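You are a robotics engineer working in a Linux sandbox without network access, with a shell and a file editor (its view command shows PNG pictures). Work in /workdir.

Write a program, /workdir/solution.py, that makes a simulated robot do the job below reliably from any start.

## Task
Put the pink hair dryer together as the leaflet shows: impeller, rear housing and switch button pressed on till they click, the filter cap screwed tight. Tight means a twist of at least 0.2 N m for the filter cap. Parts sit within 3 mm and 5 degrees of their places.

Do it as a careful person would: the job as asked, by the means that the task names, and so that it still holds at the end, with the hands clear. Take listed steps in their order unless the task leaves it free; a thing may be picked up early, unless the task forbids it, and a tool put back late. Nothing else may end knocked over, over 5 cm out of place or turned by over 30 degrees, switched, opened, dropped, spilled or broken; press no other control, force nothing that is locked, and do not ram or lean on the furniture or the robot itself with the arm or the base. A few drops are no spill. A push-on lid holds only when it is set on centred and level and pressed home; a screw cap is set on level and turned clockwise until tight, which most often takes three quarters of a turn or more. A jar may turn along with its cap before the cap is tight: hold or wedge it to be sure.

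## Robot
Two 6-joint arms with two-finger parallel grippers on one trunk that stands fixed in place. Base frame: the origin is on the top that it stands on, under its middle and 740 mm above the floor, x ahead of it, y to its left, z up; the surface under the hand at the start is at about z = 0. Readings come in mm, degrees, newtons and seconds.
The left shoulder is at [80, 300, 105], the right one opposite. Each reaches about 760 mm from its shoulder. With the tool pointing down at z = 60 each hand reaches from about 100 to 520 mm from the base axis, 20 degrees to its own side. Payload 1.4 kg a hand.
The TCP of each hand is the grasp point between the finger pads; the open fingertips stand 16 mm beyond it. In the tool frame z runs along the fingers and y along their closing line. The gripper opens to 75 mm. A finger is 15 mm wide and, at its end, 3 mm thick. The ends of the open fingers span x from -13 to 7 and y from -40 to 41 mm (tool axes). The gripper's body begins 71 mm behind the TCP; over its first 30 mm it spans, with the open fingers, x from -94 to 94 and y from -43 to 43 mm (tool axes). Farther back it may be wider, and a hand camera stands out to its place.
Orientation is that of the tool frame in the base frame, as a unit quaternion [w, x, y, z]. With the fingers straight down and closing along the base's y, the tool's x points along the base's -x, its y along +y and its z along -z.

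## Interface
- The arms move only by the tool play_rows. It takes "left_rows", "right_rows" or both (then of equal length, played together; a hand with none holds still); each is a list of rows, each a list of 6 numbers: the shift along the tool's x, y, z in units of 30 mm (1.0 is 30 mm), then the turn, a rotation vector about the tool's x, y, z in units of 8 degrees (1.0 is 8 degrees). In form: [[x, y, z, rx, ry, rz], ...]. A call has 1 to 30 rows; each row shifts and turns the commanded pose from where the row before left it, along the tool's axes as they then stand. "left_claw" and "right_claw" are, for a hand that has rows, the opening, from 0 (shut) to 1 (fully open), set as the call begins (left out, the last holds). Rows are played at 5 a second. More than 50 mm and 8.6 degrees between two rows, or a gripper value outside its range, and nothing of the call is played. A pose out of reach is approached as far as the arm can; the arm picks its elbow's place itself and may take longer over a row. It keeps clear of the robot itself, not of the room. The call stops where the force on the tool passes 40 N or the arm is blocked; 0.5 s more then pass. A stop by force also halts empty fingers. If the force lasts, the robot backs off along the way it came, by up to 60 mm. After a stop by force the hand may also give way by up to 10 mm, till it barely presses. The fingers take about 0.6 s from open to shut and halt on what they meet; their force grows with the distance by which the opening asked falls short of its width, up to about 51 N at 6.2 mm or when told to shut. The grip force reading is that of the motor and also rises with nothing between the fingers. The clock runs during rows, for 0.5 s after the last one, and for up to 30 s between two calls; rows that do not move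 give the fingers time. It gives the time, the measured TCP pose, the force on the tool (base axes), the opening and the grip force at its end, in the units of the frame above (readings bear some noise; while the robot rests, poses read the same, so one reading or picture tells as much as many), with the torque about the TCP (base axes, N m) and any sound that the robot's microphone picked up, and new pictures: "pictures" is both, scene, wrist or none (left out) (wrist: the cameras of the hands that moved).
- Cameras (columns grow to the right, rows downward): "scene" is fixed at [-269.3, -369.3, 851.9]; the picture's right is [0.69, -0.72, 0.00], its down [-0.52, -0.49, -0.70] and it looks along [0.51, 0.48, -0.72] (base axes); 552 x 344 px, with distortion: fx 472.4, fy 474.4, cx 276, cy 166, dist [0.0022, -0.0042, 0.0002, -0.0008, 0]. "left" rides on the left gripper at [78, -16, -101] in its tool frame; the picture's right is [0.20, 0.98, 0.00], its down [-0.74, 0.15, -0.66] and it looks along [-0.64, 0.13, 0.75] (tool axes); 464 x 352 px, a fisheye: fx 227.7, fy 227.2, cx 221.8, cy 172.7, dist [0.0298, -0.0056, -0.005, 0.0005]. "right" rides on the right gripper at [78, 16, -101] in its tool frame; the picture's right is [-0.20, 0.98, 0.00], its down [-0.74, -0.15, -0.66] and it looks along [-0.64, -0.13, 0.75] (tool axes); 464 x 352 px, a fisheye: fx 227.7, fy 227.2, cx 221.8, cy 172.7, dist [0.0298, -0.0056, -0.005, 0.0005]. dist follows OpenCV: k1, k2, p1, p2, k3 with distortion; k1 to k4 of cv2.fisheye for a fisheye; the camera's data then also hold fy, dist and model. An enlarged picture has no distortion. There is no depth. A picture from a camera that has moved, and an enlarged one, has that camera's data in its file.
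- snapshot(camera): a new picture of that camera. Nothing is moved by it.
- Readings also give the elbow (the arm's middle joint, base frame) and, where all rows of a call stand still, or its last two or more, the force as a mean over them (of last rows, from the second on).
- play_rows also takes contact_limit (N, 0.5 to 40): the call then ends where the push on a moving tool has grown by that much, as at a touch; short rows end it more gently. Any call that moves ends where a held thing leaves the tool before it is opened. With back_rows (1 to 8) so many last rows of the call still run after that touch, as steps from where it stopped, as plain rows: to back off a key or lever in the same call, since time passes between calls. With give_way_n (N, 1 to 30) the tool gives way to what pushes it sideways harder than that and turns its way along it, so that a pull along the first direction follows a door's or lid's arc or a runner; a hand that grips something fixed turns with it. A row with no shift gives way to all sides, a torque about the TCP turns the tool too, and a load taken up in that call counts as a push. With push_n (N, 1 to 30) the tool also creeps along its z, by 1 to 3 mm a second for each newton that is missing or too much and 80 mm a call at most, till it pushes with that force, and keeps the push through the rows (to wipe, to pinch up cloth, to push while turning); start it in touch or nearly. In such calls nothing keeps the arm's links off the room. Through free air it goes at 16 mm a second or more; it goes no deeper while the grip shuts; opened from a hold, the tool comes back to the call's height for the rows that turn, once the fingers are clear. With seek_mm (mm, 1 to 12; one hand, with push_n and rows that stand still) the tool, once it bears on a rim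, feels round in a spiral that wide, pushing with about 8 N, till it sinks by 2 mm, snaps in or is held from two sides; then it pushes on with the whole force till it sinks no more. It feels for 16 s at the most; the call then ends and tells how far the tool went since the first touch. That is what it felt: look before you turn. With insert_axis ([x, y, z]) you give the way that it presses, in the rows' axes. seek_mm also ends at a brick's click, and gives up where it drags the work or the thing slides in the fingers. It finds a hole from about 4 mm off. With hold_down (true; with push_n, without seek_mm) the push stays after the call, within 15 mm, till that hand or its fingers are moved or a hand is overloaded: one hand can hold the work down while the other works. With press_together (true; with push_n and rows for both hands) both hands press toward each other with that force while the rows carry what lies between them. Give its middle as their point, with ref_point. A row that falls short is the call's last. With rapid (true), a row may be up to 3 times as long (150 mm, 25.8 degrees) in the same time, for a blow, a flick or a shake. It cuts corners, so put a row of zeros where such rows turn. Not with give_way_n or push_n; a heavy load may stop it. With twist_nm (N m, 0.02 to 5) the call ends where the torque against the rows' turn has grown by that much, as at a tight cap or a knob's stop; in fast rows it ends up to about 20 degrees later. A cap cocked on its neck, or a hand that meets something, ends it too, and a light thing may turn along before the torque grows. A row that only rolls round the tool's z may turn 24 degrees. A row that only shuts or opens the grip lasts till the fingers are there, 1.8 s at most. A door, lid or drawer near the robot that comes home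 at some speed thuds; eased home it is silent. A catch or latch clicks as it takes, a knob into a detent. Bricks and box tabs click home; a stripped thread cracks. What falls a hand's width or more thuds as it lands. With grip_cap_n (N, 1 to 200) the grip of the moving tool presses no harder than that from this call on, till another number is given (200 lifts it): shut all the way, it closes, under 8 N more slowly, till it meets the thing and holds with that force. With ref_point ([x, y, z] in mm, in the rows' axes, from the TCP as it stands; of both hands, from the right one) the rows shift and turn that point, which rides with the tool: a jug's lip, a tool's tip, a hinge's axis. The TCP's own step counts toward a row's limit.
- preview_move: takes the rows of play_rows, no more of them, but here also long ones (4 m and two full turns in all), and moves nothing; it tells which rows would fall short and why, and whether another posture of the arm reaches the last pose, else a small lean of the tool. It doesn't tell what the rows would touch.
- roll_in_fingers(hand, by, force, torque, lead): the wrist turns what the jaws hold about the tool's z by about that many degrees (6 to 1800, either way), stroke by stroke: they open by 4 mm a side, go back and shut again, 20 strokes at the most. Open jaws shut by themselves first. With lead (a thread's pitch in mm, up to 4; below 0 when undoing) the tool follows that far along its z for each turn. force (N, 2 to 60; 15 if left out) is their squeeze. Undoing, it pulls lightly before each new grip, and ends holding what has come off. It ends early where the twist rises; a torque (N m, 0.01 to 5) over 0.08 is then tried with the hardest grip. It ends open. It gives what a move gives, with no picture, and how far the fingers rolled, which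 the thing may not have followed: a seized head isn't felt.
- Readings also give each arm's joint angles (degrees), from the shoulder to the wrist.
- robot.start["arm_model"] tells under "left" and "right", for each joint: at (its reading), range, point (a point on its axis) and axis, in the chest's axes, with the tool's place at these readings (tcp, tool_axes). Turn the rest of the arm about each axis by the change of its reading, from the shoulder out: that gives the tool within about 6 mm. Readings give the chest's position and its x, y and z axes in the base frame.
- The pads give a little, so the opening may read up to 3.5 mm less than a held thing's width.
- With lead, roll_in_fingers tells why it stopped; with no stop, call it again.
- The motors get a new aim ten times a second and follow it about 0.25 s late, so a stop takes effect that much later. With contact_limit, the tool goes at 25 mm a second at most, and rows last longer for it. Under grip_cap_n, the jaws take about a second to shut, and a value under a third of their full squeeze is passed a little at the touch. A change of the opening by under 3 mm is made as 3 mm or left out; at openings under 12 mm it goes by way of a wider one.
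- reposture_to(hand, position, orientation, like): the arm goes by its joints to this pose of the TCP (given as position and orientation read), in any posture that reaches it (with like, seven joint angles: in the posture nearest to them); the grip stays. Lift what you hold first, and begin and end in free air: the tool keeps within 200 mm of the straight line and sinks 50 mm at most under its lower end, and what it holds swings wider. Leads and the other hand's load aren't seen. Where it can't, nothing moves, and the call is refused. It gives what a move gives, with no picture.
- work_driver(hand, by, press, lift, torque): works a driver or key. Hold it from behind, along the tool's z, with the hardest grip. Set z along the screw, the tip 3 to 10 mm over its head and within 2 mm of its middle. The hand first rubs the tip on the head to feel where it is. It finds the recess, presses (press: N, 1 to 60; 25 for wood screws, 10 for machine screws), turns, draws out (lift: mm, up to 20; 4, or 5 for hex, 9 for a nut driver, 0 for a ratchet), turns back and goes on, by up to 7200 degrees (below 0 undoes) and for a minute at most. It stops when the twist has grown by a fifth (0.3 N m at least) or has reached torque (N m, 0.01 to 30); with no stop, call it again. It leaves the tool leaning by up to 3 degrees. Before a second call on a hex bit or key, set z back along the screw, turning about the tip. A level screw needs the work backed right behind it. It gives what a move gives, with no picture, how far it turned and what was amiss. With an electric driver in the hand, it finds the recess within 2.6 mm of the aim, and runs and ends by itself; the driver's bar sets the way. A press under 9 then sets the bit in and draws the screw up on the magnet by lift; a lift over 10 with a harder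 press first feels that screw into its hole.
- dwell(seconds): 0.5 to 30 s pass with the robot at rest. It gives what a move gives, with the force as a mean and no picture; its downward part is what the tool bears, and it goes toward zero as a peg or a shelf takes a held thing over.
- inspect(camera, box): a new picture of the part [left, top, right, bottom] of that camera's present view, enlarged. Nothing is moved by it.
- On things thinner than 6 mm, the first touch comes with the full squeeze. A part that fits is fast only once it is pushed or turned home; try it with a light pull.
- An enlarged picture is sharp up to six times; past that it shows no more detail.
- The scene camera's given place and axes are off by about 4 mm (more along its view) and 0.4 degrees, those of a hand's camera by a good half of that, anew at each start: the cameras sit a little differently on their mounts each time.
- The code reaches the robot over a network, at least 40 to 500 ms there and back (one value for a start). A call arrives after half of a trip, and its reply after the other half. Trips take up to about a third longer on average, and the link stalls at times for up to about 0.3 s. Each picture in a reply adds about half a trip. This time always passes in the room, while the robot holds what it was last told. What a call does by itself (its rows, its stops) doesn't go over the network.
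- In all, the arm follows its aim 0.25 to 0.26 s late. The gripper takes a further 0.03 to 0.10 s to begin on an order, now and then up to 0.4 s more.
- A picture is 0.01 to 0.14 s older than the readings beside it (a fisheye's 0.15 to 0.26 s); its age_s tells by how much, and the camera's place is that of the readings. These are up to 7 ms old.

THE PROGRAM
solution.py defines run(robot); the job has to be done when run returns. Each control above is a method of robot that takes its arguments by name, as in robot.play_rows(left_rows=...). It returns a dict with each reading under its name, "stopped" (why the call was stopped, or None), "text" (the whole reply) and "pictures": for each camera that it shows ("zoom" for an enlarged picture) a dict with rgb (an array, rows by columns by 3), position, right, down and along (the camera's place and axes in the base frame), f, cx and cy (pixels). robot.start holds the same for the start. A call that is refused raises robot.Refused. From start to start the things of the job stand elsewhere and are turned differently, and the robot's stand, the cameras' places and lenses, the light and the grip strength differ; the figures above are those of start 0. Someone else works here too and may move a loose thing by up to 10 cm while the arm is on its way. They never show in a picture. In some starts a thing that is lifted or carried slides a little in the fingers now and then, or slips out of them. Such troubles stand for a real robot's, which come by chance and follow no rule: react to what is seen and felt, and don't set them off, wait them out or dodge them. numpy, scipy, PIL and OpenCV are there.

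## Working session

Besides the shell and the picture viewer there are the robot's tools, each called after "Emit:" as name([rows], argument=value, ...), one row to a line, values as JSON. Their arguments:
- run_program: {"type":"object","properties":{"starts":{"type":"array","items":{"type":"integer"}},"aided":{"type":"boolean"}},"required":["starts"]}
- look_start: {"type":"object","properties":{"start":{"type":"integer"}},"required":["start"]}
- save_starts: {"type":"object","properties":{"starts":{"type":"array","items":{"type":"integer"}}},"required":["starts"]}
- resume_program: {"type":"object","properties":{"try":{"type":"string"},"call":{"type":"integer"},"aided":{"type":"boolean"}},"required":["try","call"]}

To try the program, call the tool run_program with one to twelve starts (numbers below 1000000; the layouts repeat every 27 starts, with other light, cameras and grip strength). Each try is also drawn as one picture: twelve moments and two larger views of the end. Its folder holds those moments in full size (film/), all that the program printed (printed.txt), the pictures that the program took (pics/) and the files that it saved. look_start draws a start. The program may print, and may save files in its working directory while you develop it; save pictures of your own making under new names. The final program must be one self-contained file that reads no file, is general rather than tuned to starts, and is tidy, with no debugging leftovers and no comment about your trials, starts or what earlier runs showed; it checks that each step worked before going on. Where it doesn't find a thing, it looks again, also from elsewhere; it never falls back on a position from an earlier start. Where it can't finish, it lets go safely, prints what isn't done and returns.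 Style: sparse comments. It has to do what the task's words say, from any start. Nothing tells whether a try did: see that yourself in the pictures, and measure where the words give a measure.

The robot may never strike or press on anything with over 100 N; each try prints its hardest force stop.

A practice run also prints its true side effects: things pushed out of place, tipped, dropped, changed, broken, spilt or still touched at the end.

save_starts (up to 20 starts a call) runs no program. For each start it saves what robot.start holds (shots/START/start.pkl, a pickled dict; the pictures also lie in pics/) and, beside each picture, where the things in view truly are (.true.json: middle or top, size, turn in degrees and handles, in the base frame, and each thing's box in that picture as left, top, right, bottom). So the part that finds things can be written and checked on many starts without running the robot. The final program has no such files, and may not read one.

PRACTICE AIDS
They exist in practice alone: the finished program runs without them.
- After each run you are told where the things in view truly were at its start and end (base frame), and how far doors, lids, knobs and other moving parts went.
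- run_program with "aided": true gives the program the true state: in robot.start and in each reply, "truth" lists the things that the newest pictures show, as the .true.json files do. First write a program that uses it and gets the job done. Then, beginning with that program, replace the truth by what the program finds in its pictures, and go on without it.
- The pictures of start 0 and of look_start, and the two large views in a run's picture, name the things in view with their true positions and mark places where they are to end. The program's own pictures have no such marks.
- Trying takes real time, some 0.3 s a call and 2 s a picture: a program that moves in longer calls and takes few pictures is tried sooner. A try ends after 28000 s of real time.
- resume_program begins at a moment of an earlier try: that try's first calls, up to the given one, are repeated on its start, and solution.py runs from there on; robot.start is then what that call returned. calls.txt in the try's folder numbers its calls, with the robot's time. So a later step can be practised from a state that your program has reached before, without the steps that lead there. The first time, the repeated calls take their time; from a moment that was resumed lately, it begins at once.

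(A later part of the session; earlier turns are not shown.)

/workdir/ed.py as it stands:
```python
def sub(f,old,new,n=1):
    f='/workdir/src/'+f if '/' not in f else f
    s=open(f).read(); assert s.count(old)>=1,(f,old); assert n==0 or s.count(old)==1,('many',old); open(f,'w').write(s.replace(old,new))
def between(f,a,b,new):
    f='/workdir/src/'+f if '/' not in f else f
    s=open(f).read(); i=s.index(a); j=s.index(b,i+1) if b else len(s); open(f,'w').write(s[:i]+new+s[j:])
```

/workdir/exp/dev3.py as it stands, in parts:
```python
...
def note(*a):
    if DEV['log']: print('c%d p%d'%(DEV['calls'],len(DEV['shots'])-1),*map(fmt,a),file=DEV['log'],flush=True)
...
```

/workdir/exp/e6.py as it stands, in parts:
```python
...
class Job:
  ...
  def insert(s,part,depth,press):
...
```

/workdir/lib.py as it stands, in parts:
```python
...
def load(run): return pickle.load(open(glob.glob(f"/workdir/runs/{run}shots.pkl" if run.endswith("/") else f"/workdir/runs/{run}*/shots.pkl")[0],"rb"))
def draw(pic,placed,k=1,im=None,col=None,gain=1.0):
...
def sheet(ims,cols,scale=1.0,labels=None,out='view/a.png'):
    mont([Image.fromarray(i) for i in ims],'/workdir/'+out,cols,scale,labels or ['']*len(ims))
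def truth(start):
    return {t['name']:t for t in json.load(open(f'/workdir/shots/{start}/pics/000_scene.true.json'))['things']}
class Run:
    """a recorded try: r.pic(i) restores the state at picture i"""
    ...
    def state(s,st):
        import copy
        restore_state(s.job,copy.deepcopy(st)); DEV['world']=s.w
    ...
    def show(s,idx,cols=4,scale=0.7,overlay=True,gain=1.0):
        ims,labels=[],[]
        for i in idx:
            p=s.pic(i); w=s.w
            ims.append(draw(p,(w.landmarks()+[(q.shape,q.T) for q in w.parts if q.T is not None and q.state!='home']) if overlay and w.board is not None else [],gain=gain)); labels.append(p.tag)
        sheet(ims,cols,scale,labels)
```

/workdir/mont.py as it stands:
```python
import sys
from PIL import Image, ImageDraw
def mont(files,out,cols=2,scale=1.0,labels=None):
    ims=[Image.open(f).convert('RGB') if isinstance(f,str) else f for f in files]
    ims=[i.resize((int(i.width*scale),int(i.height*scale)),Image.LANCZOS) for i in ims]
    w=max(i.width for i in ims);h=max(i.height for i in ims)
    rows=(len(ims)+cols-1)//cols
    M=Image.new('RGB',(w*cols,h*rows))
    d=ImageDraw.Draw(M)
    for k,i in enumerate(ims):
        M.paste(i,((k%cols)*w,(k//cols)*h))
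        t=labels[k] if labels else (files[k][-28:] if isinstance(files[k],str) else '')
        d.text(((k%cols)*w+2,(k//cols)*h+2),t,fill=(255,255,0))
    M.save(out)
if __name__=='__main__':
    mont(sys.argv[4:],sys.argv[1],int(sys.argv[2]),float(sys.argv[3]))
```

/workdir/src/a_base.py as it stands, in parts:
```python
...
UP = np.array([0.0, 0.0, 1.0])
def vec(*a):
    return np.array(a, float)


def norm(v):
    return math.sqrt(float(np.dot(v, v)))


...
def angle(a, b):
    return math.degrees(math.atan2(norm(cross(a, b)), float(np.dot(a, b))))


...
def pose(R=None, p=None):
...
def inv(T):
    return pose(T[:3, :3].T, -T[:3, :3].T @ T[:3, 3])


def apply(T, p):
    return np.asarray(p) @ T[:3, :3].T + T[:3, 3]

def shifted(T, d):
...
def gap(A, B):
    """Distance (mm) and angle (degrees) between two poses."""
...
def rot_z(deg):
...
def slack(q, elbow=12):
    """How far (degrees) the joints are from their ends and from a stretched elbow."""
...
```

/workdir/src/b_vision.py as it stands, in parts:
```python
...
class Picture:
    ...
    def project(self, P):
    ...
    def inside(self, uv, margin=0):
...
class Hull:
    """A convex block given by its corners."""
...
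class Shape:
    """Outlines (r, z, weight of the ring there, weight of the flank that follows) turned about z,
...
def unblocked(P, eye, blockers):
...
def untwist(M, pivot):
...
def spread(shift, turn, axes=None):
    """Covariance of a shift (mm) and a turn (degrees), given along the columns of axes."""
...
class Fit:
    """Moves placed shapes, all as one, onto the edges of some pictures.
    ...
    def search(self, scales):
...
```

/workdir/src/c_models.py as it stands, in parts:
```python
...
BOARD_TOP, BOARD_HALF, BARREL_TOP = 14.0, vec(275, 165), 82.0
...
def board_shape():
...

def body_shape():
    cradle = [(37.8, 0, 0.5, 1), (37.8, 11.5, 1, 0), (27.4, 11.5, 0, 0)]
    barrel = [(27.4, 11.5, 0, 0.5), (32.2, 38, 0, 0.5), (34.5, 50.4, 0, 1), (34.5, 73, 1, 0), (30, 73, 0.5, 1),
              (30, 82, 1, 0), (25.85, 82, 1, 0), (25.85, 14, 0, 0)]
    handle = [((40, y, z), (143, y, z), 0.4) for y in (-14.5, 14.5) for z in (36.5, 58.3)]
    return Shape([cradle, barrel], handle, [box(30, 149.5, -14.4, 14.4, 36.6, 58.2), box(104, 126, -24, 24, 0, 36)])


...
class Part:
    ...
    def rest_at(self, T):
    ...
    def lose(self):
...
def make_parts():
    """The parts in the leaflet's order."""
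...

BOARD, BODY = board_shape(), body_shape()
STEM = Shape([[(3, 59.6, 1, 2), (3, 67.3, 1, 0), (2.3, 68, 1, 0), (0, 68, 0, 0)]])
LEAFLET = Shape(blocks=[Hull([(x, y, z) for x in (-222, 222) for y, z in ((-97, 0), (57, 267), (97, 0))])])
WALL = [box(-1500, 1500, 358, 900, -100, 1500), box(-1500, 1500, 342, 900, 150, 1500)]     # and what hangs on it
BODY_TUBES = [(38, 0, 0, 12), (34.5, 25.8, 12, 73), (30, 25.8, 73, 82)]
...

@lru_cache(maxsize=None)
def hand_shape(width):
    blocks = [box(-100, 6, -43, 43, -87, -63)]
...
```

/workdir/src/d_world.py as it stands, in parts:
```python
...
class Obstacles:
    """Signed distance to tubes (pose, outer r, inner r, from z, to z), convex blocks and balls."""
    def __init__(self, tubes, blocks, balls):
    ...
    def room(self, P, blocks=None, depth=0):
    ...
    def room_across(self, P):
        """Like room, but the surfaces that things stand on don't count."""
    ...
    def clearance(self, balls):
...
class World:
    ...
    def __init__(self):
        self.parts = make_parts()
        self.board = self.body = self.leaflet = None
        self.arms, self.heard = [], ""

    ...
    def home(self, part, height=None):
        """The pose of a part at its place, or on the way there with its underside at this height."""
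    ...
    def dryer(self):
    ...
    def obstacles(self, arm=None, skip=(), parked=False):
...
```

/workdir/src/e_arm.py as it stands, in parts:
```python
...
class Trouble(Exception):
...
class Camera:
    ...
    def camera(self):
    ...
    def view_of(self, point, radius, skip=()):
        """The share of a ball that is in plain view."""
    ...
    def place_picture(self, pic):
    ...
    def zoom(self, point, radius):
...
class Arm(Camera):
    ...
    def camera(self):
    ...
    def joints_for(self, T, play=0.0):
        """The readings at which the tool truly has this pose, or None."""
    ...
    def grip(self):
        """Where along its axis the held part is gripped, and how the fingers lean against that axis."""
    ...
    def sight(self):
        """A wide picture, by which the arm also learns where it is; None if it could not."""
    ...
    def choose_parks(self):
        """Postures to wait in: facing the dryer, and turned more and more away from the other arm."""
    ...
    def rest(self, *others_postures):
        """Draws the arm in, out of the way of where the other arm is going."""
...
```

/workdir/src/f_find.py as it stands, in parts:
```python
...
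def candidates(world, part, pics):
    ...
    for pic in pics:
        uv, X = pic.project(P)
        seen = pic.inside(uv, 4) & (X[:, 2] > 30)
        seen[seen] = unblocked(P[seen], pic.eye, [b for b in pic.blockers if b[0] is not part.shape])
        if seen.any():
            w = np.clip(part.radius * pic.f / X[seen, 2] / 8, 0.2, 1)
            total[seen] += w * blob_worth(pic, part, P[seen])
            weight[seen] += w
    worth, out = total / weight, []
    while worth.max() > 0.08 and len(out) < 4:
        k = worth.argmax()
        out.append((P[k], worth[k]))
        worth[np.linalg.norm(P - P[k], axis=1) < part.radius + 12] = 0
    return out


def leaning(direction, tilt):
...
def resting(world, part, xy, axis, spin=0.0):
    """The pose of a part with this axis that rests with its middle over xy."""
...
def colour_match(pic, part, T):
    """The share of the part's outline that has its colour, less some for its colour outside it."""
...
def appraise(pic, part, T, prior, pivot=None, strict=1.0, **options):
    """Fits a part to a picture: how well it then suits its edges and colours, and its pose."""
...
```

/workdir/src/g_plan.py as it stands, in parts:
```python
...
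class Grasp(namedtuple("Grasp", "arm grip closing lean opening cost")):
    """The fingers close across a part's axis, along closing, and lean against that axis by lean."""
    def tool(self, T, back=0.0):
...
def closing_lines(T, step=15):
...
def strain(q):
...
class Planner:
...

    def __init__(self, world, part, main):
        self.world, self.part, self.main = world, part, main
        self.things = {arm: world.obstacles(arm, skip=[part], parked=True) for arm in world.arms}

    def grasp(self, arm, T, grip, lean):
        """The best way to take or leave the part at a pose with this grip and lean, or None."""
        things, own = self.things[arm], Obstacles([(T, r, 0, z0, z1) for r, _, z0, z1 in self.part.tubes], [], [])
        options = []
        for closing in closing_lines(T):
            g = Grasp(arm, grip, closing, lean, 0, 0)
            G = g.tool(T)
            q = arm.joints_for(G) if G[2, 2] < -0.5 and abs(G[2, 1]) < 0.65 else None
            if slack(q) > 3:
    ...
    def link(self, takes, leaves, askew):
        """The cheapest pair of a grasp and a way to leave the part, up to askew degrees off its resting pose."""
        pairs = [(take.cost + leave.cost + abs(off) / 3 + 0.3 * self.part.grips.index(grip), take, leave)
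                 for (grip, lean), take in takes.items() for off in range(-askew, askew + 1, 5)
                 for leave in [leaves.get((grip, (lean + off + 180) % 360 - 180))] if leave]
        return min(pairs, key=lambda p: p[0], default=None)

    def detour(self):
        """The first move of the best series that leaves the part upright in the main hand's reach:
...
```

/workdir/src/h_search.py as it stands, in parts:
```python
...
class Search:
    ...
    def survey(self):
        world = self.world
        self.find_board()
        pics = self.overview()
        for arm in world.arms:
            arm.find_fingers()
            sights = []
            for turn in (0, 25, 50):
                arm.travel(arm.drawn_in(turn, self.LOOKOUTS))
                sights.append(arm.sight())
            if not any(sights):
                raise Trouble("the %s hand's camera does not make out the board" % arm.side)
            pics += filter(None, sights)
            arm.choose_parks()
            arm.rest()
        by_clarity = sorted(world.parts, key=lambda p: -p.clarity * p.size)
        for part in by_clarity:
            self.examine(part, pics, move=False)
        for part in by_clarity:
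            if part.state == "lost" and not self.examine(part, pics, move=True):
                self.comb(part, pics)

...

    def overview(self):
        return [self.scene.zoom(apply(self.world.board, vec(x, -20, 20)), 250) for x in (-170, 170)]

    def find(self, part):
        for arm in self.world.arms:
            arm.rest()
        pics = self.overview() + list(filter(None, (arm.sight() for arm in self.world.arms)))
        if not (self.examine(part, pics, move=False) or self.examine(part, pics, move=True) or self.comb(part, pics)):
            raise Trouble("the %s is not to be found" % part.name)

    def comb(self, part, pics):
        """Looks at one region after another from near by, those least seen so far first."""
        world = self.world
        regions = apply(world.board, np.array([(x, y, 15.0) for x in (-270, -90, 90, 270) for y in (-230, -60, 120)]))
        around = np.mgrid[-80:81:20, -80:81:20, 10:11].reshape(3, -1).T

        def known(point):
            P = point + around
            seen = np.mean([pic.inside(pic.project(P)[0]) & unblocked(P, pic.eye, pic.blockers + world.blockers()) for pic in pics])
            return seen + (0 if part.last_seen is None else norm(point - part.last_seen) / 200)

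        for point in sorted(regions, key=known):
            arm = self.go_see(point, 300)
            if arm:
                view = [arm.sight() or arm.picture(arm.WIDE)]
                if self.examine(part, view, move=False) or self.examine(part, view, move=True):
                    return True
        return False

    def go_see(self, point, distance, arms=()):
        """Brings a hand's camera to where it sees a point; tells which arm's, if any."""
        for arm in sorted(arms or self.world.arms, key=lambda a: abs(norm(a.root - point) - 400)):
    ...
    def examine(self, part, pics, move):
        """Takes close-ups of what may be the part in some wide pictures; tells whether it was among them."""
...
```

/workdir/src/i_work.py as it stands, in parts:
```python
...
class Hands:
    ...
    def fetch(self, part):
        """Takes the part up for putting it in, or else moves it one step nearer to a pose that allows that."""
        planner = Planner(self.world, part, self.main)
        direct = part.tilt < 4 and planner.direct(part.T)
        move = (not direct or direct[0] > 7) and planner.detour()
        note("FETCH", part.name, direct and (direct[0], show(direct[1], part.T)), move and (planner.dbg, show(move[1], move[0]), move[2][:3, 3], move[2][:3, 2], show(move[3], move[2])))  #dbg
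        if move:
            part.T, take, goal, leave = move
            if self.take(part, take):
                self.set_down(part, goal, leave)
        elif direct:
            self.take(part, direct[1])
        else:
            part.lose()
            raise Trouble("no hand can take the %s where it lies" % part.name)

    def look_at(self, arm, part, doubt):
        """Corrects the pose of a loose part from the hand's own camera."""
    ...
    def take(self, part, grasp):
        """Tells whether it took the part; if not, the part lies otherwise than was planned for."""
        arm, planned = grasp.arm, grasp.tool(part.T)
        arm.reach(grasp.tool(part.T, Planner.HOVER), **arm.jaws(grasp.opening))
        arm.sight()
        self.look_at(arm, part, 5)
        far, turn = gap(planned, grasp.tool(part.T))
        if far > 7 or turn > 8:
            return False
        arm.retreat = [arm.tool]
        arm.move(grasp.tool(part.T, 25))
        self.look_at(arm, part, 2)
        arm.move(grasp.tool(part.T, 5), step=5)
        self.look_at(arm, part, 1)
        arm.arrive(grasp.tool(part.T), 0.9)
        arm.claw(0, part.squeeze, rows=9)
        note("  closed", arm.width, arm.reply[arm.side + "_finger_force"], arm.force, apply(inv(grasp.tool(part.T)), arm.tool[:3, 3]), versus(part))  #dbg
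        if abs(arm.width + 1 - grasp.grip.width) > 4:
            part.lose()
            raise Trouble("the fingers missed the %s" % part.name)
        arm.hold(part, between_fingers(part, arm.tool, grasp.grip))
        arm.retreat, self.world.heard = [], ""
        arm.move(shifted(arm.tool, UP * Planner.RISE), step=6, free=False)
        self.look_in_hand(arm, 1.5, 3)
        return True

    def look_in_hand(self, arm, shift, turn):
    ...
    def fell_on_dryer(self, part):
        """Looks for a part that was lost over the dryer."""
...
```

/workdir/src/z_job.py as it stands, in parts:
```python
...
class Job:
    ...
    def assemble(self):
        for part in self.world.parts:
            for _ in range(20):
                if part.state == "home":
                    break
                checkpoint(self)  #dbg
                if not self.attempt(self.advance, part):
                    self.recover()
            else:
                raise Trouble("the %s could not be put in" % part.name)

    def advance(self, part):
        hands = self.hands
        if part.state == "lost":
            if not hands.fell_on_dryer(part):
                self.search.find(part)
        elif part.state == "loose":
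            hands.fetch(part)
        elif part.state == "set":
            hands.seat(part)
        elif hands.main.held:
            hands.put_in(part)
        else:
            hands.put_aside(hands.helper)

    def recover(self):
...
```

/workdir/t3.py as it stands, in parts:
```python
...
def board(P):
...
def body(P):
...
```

```bash
cd /workdir && cat > t32.py <<'E'
from lib import *
for s in range(14):
    t=truth(s); b=t['dryer board']; B=pose(rot_z(b['yaw']),vec(*b['centre'][:2],0))
    l=[v for k,v in t.items() if 'leaf' in k or 'instr' in k]
    print(s,np.round(b['centre'][:2]),b['yaw'],[(apply(inv(B),vec(*v['centre'])).round(),v['size'],(v['yaw']-b['yaw']+180)%360-180) for v in l],' '.join('%s(%d,%d)'%(k.split()[-1][:4],*apply(inv(B),vec(*v['centre']))[:2]) for k,v in t.items() if 'centre' in v and k not in('dryer board',) and v not in l))
E
python t32.py
```

```text
0 [297.  96.] -94.0 [(array([ -1., 265., 133.]), [420.0, 193.0, 265.0], 0.0)] line(-132,-15) core(-329,99) moto(11,-158) filt(282,-15) impe(-73,-158) hous(59,89) cap(259,110) butt(130,-160) body(18,-14)
1 [ 353. -163.] -40.0 [(array([ -2., 264., 133.]), [420.0, 193.0, 265.0], 0.0)] line(-146,109) core(-77,-138) moto(-234,48) filt(218,89) impe(-209,-128) hous(116,86) cap(301,19) butt(-103,43) body(17,-15)
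2 [405. 130.] -132.0 [(array([ -2., 264., 133.]), [420.0, 193.0, 265.0], 0.0)] line(-252,-127) core(1,-110) moto(-176,-23) filt(-90,67) impe(97,-104) hous(218,105) cap(258,-39) butt(-95,-126) body(17,-15)
3 [396.  96.] 1.0 [(array([ -1., 264., 133.]), [420.0, 193.0, 265.0], 0.0)] line(-149,55) core(-216,2) moto(-230,-113) filt(87,80) impe(-127,-174) hous(-49,103) cap(274,12) butt(-32,-206) body(17,-15)
4 [ 389. -106.] -38.0 [(array([-15., 268., 133.]), [420.0, 193.0, 265.0], 0.0)] line(-327,-70) core(-62,-116) moto(-126,-17) filt(266,82) impe(-179,-113) hous(36,100) cap(174,95) butt(-7,-121) body(18,-15)
5 [349. 164.] -133.0 [(array([ -7., 268., 133.]), [420.0, 193.0, 265.0], 1.0)] line(-271,135) core(-127,-16) moto(-189,54) filt(-22,67) impe(-284,-5) hous(295,-22) cap(273,56) butt(193,-102) body(17,-14)
6 [370. 133.] -139.0 [(array([  1., 265., 133.]), [420.0, 193.0, 265.0], 0.0)] line(44,-134) core(-233,-102) moto(-116,16) filt(256,130) impe(-282,151) hous(128,108) cap(286,-40) butt(-94,-132) body(17,-15)
7 [ 360. -163.] -39.0 [(array([-12., 266., 133.]), [420.0, 193.0, 265.0], 0.0)] line(-137,-160) core(-331,-21) moto(-240,-111) filt(-90,81) impe(55,-106) hous(70,99) cap(180,69) butt(-108,-39) body(17,-15)
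8 [ 372. -141.] -41.0 [(array([  1., 264., 133.]), [420.0, 193.0, 265.0], 0.0)] line(-207,121) core(15,-91) moto(85,-182) filt(-83,78) impe(-135,-162) hous(26,91) cap(235,68) butt(-115,-57) body(17,-15)
9 [423. -98.] -41.0 [(array([ -1., 264., 133.]), [420.0, 193.0, 265.0], 0.0)] line(-29,-118) core(-263,-113) moto(-191,-63) filt(256,81) impe(63,-110) hous(1,78) cap(174,113) butt(-100,-56) body(17,-15)
10 [398.  97.] 2.0 [(array([ -1., 265., 133.]), [420.0, 193.0, 265.0], 0.0)] line(-227,-56) core(-264,70) moto(-129,-19) filt(285,96) impe(-109,78) hous(90,99) cap(171,-32) butt(30,-130) body(17,-14)
11 [352. 148.] -133.0 [(array([ -1., 269., 133.]), [420.0, 193.0, 265.0], 1.0)] line(-291,198) core(-234,-143) moto(-55,-101) filt(286,56) impe(-243,-50) hous(-46,97) cap(214,-36) butt(-125,-6) body(17,-14)
12 [ 384. -118.] -39.0 [(array([  0., 265., 133.]), [420.0, 193.0, 265.0], 0.0)] line(-137,125) core(-241,-78) moto(-265,-11) filt(194,86) impe(-178,21) hous(69,100) cap(157,-20) butt(-150,-48) body(16,-14)
13 [401. 103.] -128.0 [(array([ -2., 267., 133.]), [420.0, 193.0, 265.0], 1.0)] line(-267,53) core(-233,-61) moto(-97,-139) filt(182,48) impe(-222,-142) hous(35,102) cap(266,35) butt(-179,-25) body(17,-15)
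```

```bash
cd /workdir && cat > t33.py <<'E'
from lib import *
import sys
n=int(sys.argv[1])
for f in sorted(glob.glob('runs/%03d_start*/shots.pkl'%n)):
    S=pickle.load(open(f,'rb'))['shots']; last={}
    names=[p.name for p in make_parts()]
    for i,d in enumerate(S):
        cur=[k for k,p in zip(names,d['state']['parts']) if p['state']!='home'][:1]
        for k,t in d['truth'].items():
            if not t: continue
            if k in last and norm(vec(*t['centre'])-last[k][0])>8 and [k]!=cur: print(f.split('/')[1],'pic',i,'call',last[k][1],'->',t['call'],k,last[k][0],t['centre'],t['tilt'],'working on',cur)
            last[k]=(vec(*t['centre']),t['call'])
E
python t33.py 19 | cut -c1-200 | head -30
```

```text
019_start3 pic 168 call 401 -> 403 lint filter [357.  78. 159.] [353.0, 82.0, 169.0] 1 working on ['filter cap']
019_start3 pic 168 call 401 -> 403 rear housing [357.  79. 124.] [354.0, 82.0, 134.0] 1 working on ['filter cap']
019_start3 pic 175 call 422 -> 423 lint filter [354.  80. 169.] [356.0, 79.0, 161.0] 1 working on ['filter cap']
019_start3 pic 175 call 422 -> 423 rear housing [355.  80. 134.] [356.0, 80.0, 126.0] 1 working on ['filter cap']
019_start3 pic 176 call 423 -> 431 dryer motor [356.  80. 109.] [350.0, 88.0, 111.0] 6 working on ['filter cap']
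019_start3 pic 176 call 423 -> 431 lint filter [356.  79. 161.] [344.0, 90.0, 173.0] 2 working on ['filter cap']
019_start3 pic 176 call 423 -> 431 dryer impeller [357.  79. 133.] [348.0, 89.0, 135.0] 6 working on ['filter cap']
019_start3 pic 176 call 423 -> 431 rear housing [356.  80. 126.] [345.0, 90.0, 138.0] 2 working on ['filter cap']
019_start3 pic 180 call 440 -> 447 dryer impeller [353.  85. 135.] [347.0, 91.0, 136.0] 9 working on ['filter cap']
019_start3 pic 182 call 448 -> 450 dryer motor [349.  89. 112.] [354.0, 83.0, 110.0] 4 working on ['filter cap']
019_start3 pic 182 call 448 -> 450 lint filter [344.  91. 174.] [349.0, 86.0, 170.0] 2 working on ['filter cap']
019_start3 pic 182 call 448 -> 450 dryer impeller [348.  91. 136.] [354.0, 83.0, 134.0] 4 working on ['filter cap']
019_start3 pic 182 call 448 -> 450 rear housing [345.  91. 139.] [350.0, 86.0, 135.0] 2 working on ['filter cap']
019_start3 pic 184 call 451 -> 459 dryer impeller [354.  83. 134.] [349.0, 89.0, 136.0] 8 working on ['filter cap']
019_start3 pic 186 call 460 -> 467 dryer impeller [349.  89. 136.] [343.0, 95.0, 136.0] 12 working on ['filter cap']
019_start3 pic 188 call 468 -> 475 lint filter [340.  94. 175.] [332.0, 98.0, 176.0] 6 working on ['filter cap']
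019_start3 pic 190 call 476 -> 478 dryer motor [342.  95. 113.] [345.0, 87.0, 112.0] 10 working on ['filter cap']
019_start3 pic 190 call 476 -> 478 lint filter [332.  98. 176.] [336.0, 92.0, 172.0] 5 working on ['filter cap']
019_start3 pic 190 call 476 -> 478 dryer impeller [338.  99. 136.] [342.0, 88.0, 136.0] 10 working on ['filter cap']
019_start3 pic 190 call 476 -> 478 rear housing [336.  97. 141.] [340.0, 91.0, 137.0] 5 working on ['filter cap']
019_start3 pic 192 call 479 -> 486 dryer motor [345.  87. 112.] [341.0, 94.0, 113.0] 14 working on ['filter cap']
019_start3 pic 192 call 479 -> 486 dryer impeller [342.  88. 136.] [337.0, 96.0, 136.0] 14 working on ['filter cap']
019_start3 pic 198 call 497 -> 499 dryer impeller [338.  96. 136.] [342.0, 89.0, 136.0] 10 working on ['filter cap']
019_start3 pic 200 call 500 -> 508 dryer motor [345.  88. 112.] [342.0, 97.0, 113.0] 16 working on ['filter cap']
019_start3 pic 200 call 500 -> 508 lint filter [334.  93. 172.] [331.0, 100.0, 176.0] 6 working on ['filter cap']
019_start3 pic 200 call 500 -> 508 dryer impeller [342.  89. 136.] [338.0, 101.0, 136.0] 16 working on ['filter cap']
019_start3 pic 200 call 500 -> 508 rear housing [339.  92. 137.] [335.0, 99.0, 141.0] 6 working on ['filter cap']
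019_start3 pic 204 call 517 -> 519 dryer motor [341.  95. 113.] [345.0, 88.0, 112.0] 9 working on ['filter cap']
019_start3 pic 204 call 517 -> 519 dryer impeller [337.  98. 136.] [342.0, 89.0, 136.0] 9 working on ['filter cap']
019_start3 pic 204 call 517 -> 519 rear housing [334.  96. 142.] [338.0, 91.0, 137.0] 6 working on ['filter cap']
```

```bash
cd /workdir && python t33.py 19 | grep -v start3 | cut -c1-170 | head -12; grep -n "TROUBLE" -B7 runs/019_start4/log.txt | cut -c1-200 | head -14
```

```text
019_start5 pic 185 call 332 -> 341 filter cap [204. -75.  24.] [243.0, -105.0, 24.0] 0 working on ['rear housing']
019_start6 pic 69 call 135 -> 139 dryer motor [469. 197.  37.] [456.0, 116.0, 37.0] 0 working on ['heater core']
344-c347 p152     miss [-3.09 0.15 -11.4] 1.75 [0.00 0.00]
345-c348 p152     miss [-1.71 -0.05 -8.10] 0.93 [0.00 0.00]
346-c349 p152     miss [0.04 0.76 -2.97] 0.22 [0.00 0.00]
347-c350 p152     miss [1.46 0.07 7.58] 0.91 [0.00 0.00]
348-c351 p152     miss [-2.63 -0.85 -1.69] 0.44 [0.00 0.00]
349-c352 p152     miss [2.57 0.59 0.75] 0.91 [0.09 0.00]
350-c354 p152   closed 0.00 0.10 [-0.68 -0.10 0.51] [-11.4 -0.81 -8.87] tilt 0/0 err [3.67 2.01 0.11] old
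351:c354 p152 TROUBLE the fingers missed the lint filter
```

```bash
cd /workdir && cat > t34.py <<'E'
from lib import *
from collections import defaultdict
good=defaultdict(list); bad=defaultdict(list)
rng=np.random.default_rng(0)
for s in (0,1,2,4,5,6,7,8,11,13):
    r=Run(19,s)
    idx=[i for i,d in enumerate(r.S) if 'overview' in d['tag']][:2]
    for i in idx+[i for i,d in enumerate(r.S) if d['tag'].endswith('take sight')][:6]:
        pic=r.pic(i); w=r.w
        if i in idx:
            for p,d in zip(w.parts,r.points[0][1]['parts']): p.__dict__.update(d)
            pic.source.place_picture(pic)
        for p in w.parts:
            if p.state=='loose' and pic.inside(pic.project(p.middle)[0],5)[0] and pic.source.view_of(p.middle,p.radius,[p.shape])>0.7:
                good[p.name,i in idx].append(round(colour_match(pic,p,p.T)/p.hue,2))
                T=shifted(p.T,rot_z(rng.uniform(0,360))[:,0]*70); m=apply(T,UP*p.height/2)
                if w.obstacles().room_across(m[None])[0]>p.radius and pic.source.view_of(m,p.radius,[p.shape])>0.7: bad[p.name,i in idx].append(round(colour_match(pic,p,T)/p.hue,2))
for k in sorted(good): print(k,len(good[k]),sorted(good[k])[:6],'|',sorted(bad[k])[-4:])
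E
python t34.py
```

```text
('dryer impeller', False) 22 [1.07, 1.08, 1.08, 1.14, 1.17, 1.23] | [-0.0, -0.0, 0.0, 0.15]
('dryer impeller', True) 14 [1.11, 1.12, 1.26, 1.3, 1.31, 1.41] | [-0.0, 0.0, -0.0, 0.01]
('dryer motor', False) 19 [0.63, 0.64, 0.74, 0.99, 1.01, 1.01] | [0.0, 0.05, 0.08, 0.13]
('dryer motor', True) 16 [0.85, 0.89, 0.92, 0.95, 1.0, 1.03] | [0.0, 0.0, 0.06, 0.07]
('filter cap', False) 11 [1.23, 1.26, 1.26, 1.36, 1.4, 1.41] | [0.0, 0.06, 0.25, 0.65]
('filter cap', True) 10 [1.21, 1.22, 1.24, 1.28, 1.43, 1.46] | [-0.02, -0.01, -0.01, 0.06]
('heater core', False) 16 [0.34, 0.4, 0.92, 1.07, 1.18, 1.19] | [0.05, 0.09, 0.09, 0.09]
('heater core', True) 14 [0.87, 1.03, 1.06, 1.11, 1.14, 1.2] | [-0.01, -0.0, 0.01, 0.03]
('lint filter', False) 21 [0.9, 0.93, 1.07, 1.09, 1.14, 1.14] | [-0.0, -0.0, 0.08, 0.13]
('lint filter', True) 16 [1.21, 1.24, 1.26, 1.26, 1.39, 1.43] | [-0.0, 0.0, 0.0, 0.0]
('mica liner', False) 15 [0.03, 0.63, 0.85, 0.95, 1.15, 1.29] | [0.43, 0.47, 0.61, 0.66]
('mica liner', True) 14 [0.81, 0.92, 0.93, 1.2, 1.33, 1.34] | [0.15, 0.17, 0.21, 0.56]
('rear housing', False) 14 [1.37, 1.39, 1.4, 1.43, 1.45, 1.46] | [0.11, 0.18, 0.3, 0.74]
('rear housing', True) 18 [1.2, 1.21, 1.46, 1.47, 1.48, 1.49] | [-0.09, -0.05, 0.08, 0.58]
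('switch button', False) 25 [0.23, 0.37, 0.56, 0.63, 0.63, 0.64] | [0.0, 0.0, 0.01, 0.05]
('switch button', True) 16 [1.04, 1.04, 1.05, 1.08, 1.13, 1.14] | [0.0, 0.0, 0.0, 0.03]
```

```bash
cd /workdir && cp -r src old/src_020 && cat > t35.py <<'E'
from lib import *
c=[(-210,-96,0),(210,-96,0),(210,57,265),(-210,57,265)]
L=Shape(lines=[(c[i],c[i-1],1) for i in range(4)])
ims=[]
for s in (0,1,2,3,4,5,6,7,8,11,13):
    r=Run(19,s)
    idx=[i for i,d in enumerate(r.S[:16]) if 'overview' in d['tag'] or d['tag'].endswith('sight')]
    pics=[r.pic(i) for i in idx]; w=r.w
    for p in pics: p.blockers=[b for b in p.blockers if b[0] is not LEAFLET]
    f=Fit(pics,[(L,w.leaflet)],w.leaflet[:3,3],spread([8,3,0.5],[0.2,0.2,0.6],w.leaflet[:3,:3]))
    t=truth(s); b=t['dryer board']; B=pose(rot_z(b['yaw']),vec(*b['centre'][:2],0)); l=[v for k,v in t.items() if 'leaf' in k][0]
    print(s,len(pics),round(f.score,2),round(f.count),apply(inv(w.board),(f.M@w.leaflet)[:3,3]),apply(inv(B),vec(*l['centre'])), np.sqrt(np.diag(np.linalg.inv(f.H+np.linalg.inv(f.prior))))[:2])
    if s in (3,4,11): ims+=[draw(p,[(L,f.M@w.leaflet)]) for p in pics[:2]]
sheet(ims,3,0.6)
E
python t35.py
```

```text
0 10 0.71 272 [  1.35 259.41   0.72] [ -1.46 264.54 133.  ] [0.77 0.41]
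1 10 0.72 301 [  0.53 262.13  -0.03] [ -2.43 264.26 133.  ] [0.59 0.39]
2 10 0.68 226 [  0.1  261.59   0.38] [ -2.44 264.24 133.  ] [0.58 0.75]
3 10 0.52 280 [ -1.62 259.38  -0.36] [ -1.39 264.06 133.  ] [0.36 0.57]
4 10 0.72 289 [-15.4  265.58   0.5 ] [-14.88 267.56 133.  ] [0.67 0.41]
5 10 0.75 273 [ -5.04 264.25   0.29] [ -6.9 268.4 133. ] [0.7  0.38]
6 10 0.73 218 [  0.69 260.57   0.48] [  1.3  265.19 133.  ] [0.87 0.51]
7 10 0.67 317 [-11.84 263.61   0.18] [-11.89 265.74 133.  ] [0.59 0.39]
8 10 0.53 256 [ -1.8  255.45   0.2 ] [  0.76 264.34 133.  ] [0.62 0.51]
11 10 0.66 304 [ -0.95 264.86   0.39] [ -0.52 268.88 133.  ] [0.4  0.55]
13 10 0.68 236 [ -1.47 265.01  -0.  ] [ -2.07 267.41 133.  ] [1.21 0.39]
```

```bash
cd /workdir && cat > /tmp/p.py <<'E'
import sys; sys.path.insert(0,'/workdir')
from ed import *
sub('src/c_models.py','''LEAFLET = Shape(blocks=[Hull([(x, y, z) for x in (-222, 222) for y, z in ((-97, 0), (57, 267), (97, 0))])])
''','')
sub('src/c_models.py','BOARD, BODY = board_shape(), body_shape()','BOARD, BODY, LEAFLET = board_shape(), body_shape(), leaflet_shape()')
sub('src/c_models.py','''def body_shape():''','''def leaflet_shape():
    c = [(-210, -99, 0), (210, -99, 0), (210, 54, 265), (-210, 54, 265)]
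    return Shape(lines=[(c[i], c[i - 1], 1) for i in range(4)],
                 blocks=[Hull([(x, y, z) for x in (-213, 213) for y, z in ((-97, 0), (57, 267), (97, 0))])])


def body_shape():''')
sub('src/d_world.py','''        self.board = self.body = self.leaflet = None
        self.arms, self.heard = [], ""''','''        self.board = self.body = self.leaflet = None
        self.arms, self.heard, self.mishaps = [], "", []''')
sub('src/h_search.py','''            arm.choose_parks()
            arm.rest()
''','''            arm.choose_parks()
            arm.rest()
        self.find_leaflet(pics)
''')
sub('src/h_search.py','''    def overview(self):''','''    def find_leaflet(self, pics):
        T = self.world.leaflet
        fit = Fit(pics, [(LEAFLET, T)], T[:3, 3], spread([8, 3, 0.5], [0.2, 0.2, 0.6], T[:3, :3]))
        if fit.score > 0.4 and fit.count > 40:
            self.world.leaflet = shifted(T, T[:3, 0] * (untwist(fit.M, T[:3, 3])[:3] @ T[:3, 0]))

    def overview(self):''')
between('src/h_search.py','''        if not (self.examine(part, pics, move=False) or self.examine(part, pics, move=True) or self.comb''','''    def comb(''','''        if not (self.examine(part, pics, move=False) or self.examine(part, pics, move=True) or self.comb(part, pics)):
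            part.last_seen = None
            raise Trouble("the %s is not to be found" % part.name)

    def muster(self, but, pic=None):
        """Checks that the other loose parts lie where they did; tells whether all of them do."""
        others = [p for p in self.world.parts if p.state == "loose" and p is not but]
        pics = self.overview() + [pic] * bool(pic) if others else []

        def gone(part):
            views = [p for p in pics if p.inside(p.project(part.middle)[0], 5)[0]
                     and p.source.view_of(part.middle, part.radius, [part.shape]) > 0.7]
            if not views or max(colour_match(p, part, part.T) for p in views) > 0.6 * part.hue:
                return False
            return appraise(views[0].source.zoom(part.middle, part.size + 22), part, part.T, spread(3, 2), strict=0.5)[0] < 0.55

        moved = list(filter(gone, others))
        for part in moved:
            note("  moved", part.name)  #dbg
            part.lose()
            self.examine(part, pics, move=False)
        return not moved

''')
sub('src/f_find.py','''    worth, out = total / weight, []
''','''    worth, out = total / weight, []
    if part.last_seen is not None:
        worth *= 0.5 + 0.7 / (1 + (np.linalg.norm((P - part.last_seen)[:, :2], axis=1) / 200) ** 4)
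''')
sub('src/i_work.py','''        arm.sight()
        self.look_at(arm, part, 5)
        far, turn = gap(planned, grasp.tool(part.T))
        if far > 7 or turn > 8:
            return False''','''        as_before = self.search.muster(part, arm.sight())
        self.look_at(arm, part, 5)
        far, turn = gap(planned, grasp.tool(part.T))
        if far > 7 or turn > 8 or not as_before:
            return False''')
sub('src/i_work.py','''        self.look_in_hand(arm, 1.5, 3)
        return True''','''        self.look_in_hand(arm, 1.5, 3)
        self.search.muster(part)
        return True''')
sub('src/i_work.py','the part lies otherwise than was planned for','things lie otherwise than was planned for')
sub('src/z_job.py','''        if part.state == "lost":
            if not hands.fell_on_dryer(part):
                self.search.find(part)
        elif''','''        strayed = [p for p in self.world.parts if p.state == "lost" and p.last_seen is not None]
        if part.state == "lost":
            if not hands.fell_on_dryer(part):
                self.search.find(part)
        elif part.state == "loose" and strayed:
            self.search.find(strayed[0])
        elif''')
sub('src/z_job.py','''            for _ in range(20):
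''','''            self.world.mishaps = []
            for _ in range(20):
''')
sub('src/z_job.py','''                    self.recover()
            else''','''                    self.world.mishaps += [arm.tool for arm in self.world.arms]
                    self.recover()
            else''')
between('src/g_plan.py','''    def grasp(self, arm, T, grip, lean):''','''    @lru_cache(maxsize=None)
    def entry''','''    def ill_luck(self, G):
        """A cost for poses of the tool like those at which something went wrong."""
        return sum(3 * max(0.0, 1 - turn / 25) for far, turn in (gap(G, T) for T in self.world.mishaps) if far < 80)

    def blindness(self, arm, G, T):
        """The share of the part that the dryer hides from the hand's camera."""
        P = apply(T, self.part.corners[1::3])
        return 1 - unblocked(P, (G @ arm.eye_in_hand)[:3, 3], self.world.dryer()).mean()

    def grasp(self, arm, T, grip, lean):
        """The best way to take or leave the part at a pose with this grip and lean, or None."""
        things, own = self.things[arm], Obstacles([(T, r, 0, z0, z1) for r, _, z0, z1 in self.part.tubes], [], [])
        down, level, squeeze_by = (0.25, 0.8, 3) if self.daring else (0.5, 0.65, 0)
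        options = []
        for closing in closing_lines(T):
            g = Grasp(arm, grip, closing, lean, 0, 0)
            G = g.tool(T)
            q = arm.joints_for(G) if -G[2, 2] > down and abs(G[2, 1]) < level else None
            if slack(q) > 3 - squeeze_by:
                options.append((strain(q) + 2 * abs(G[2, 1]) + max(0.0, G[2, 2] + 0.8) * 5 + self.ill_luck(G), g, G, q))
        best = None
        for cost, g, G, q in sorted(options, key=lambda o: o[0]):
            if best and best.cost <= cost:
                break
            if own.clearance(arm.balls(q, grip.width + 7, load=False)) < 0.3:
                continue
            way = [arm.joints_for(H) for H in (g.tool(T, 25), g.tool(T, self.HOVER), shifted(G, UP * self.RISE))]
            if min(map(slack, way)) < max(0.5, 2 - squeeze_by):
                continue
            for extra, penalty in ((24, 0), (13, 1), (7, 3))[:2 + self.daring]:
                opening = min(75, grip.width + extra)
                balls = arm.balls(q, opening, load=False)
                if things.clearance(balls) < 1 - squeeze_by / 2:
                    continue
                rooms = [things.clearance(arm.balls(p, opening, load=False)) for p in way]
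                side = things.clearance(balls[balls[:, 2] - balls[:, 3] > BOARD_TOP + 12])
                total = cost + penalty + max(0.0, 10 - min(side, *rooms)) / 2.5
                if min(min(rooms) - 3, side - 2) > -squeeze_by and (not best or total < best.cost):
                    total += 2 * self.blindness(arm, g.tool(T, 15), T)
                    best = min(filter(None, (best, g._replace(opening=opening, cost=total))), key=lambda b: b.cost)
        return best

    def grasps(self, arm, T):
        """All ways to hold the part at a pose, by grip and lean."""
        tilt = angle(T[:3, 2], UP)
        leans = [a for a in range(-180, 180, 5) if abs(abs(a) - tilt) <= 60 + 15 * self.daring]
        grips = self.part.grips + [g._replace(shy=5) for g in self.part.grips] * self.daring
        found = {(grip, lean): self.grasp(arm, T, grip, lean) for grip in grips for lean in leans}
        return {key: g for key, g in found.items() if g}

''')
sub('src/g_plan.py','''    def __init__(self, world, part, main):
        self.world, self.part, self.main = world, part, main''','''    def __init__(self, world, part, main, daring=False):
        """A daring planner takes flatter, farther and tighter grasps."""
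        self.world, self.part, self.main, self.daring = world, part, main, daring''')
sub('src/g_plan.py','0.3 * self.part.grips.index(grip), take','0.3 * (grip != self.part.grips[0]) + grip.shy / 8, take')
between('src/i_work.py','''        planner = Planner(self.world, part, self.main)
        direct''','''        note("FETCH"''','''        for daring in (False, True):
            planner = Planner(self.world, part, self.main, daring)
            direct = part.tilt < 4 and planner.direct(part.T)
            move = (not direct or direct[0] > 7) and planner.detour()
            if direct or move:
                break
''')
E
cat ed.py; python /tmp/p.py && ./build.sh && cat > t31.py <<'E'
from lib import *
r=Run(19,11); st=r.points[2][1]; r.state(st); w=r.w
w.leaflet=w.board@pose(None,vec(-1,265,0))
for a in w.arms: a.choose_parks()
p=w.parts[0]
main=r.job.hands.main
for d in (False,True):
    t0=time.time(); P=Planner(w,p,main,d); m=P.detour(); print(d,time.time()-t0,m and (P.dbg,show(m[1],m[0]),m[2][:3,3],m[2][:3,2],show(m[3],m[2])))
E
python t31.py
```

```text
def sub(f,old,new,n=1):
    f='/workdir/src/'+f if '/' not in f else f
    s=open(f).read(); assert s.count(old)>=1,(f,old); assert n==0 or s.count(old)==1,('many',old); open(f,'w').write(s.replace(old,new))
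def between(f,a,b,new):
    f='/workdir/src/'+f if '/' not in f else f
    s=open(f).read(); i=s.index(a); j=s.index(b,i+1) if b else len(s); open(f,'w').write(s[:i]+new+s[j:])
2428 solution.py
False 30.53282642364502 None
True 95.23345255851746 None
```

```bash
cd /workdir
cat > t36.py <<'E'
from lib import *
rng=np.random.default_rng(int(sys.argv[1]))
runs={s:Run(19,s) for s in (0,1,2,4,5,8,13)}
t00=time.time()
while time.time()-t00<3300:
    s=int(rng.choice(list(runs))); r=runs[s]; r.state(r.points[0][1]); w=r.w
    for a in w.arms: a.choose_parks()
    k=int(rng.integers(8)); p=w.parts[k]
    for q in w.parts[:k]: q.T=w.home(q); q.state='home'
    things=w.obstacles(skip=[p])
    for _ in range(200):
        xy=(p.middle+rng.uniform()*(w.home(p)[:3,3]-p.middle))[:2]+rng.normal(size=2)*45
        u=rng.uniform(); flat=p.height<p.radius
        axis=UP if u<(0.7 if flat else 0.3) else -UP if flat or u>0.9 and k in(4,7) else leaning(rot_z(rng.uniform(0,360))[:,0],p.lying)
        T=resting(w,p,xy,axis)
        if things.room(np.vstack([apply(T,p.corners),apply(T,UP*p.height/2)])).min()>-0.5 and np.abs(np.abs(apply(inv(w.board),np.r_[xy,0])[:2])-BOARD_HALF).min()>5 and norm(xy-w.body[:2,3])>45: break
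    p.rest_at(T); t0=time.time(); main=r.job.hands.main
    for daring in (False,True):
        P=Planner(w,p,main,daring); direct=p.tilt<4 and P.direct(p.T); move=not direct and P.detour()
        if direct or move: break
    n=sum(len(P.grasps(a,p.T)) for a in w.arms) if not(direct or move) else ''
    print(s,p.name.split()[-1],'tilt%d'%p.tilt,apply(inv(w.board),p.middle)[:2].round(),'room%d'%things.room_across(apply(T,p.corners)).min(),'daring'*daring,'direct%.0f'%direct[0] if direct else 'move%.0f'%P.dbg if move else 'FAIL',n,'%ds'%(time.time()-t0),flush=True)
E
nohup nice -n 19 python t36.py 0 > mc0.txt 2>&1 &
```

```text
(no output)
```

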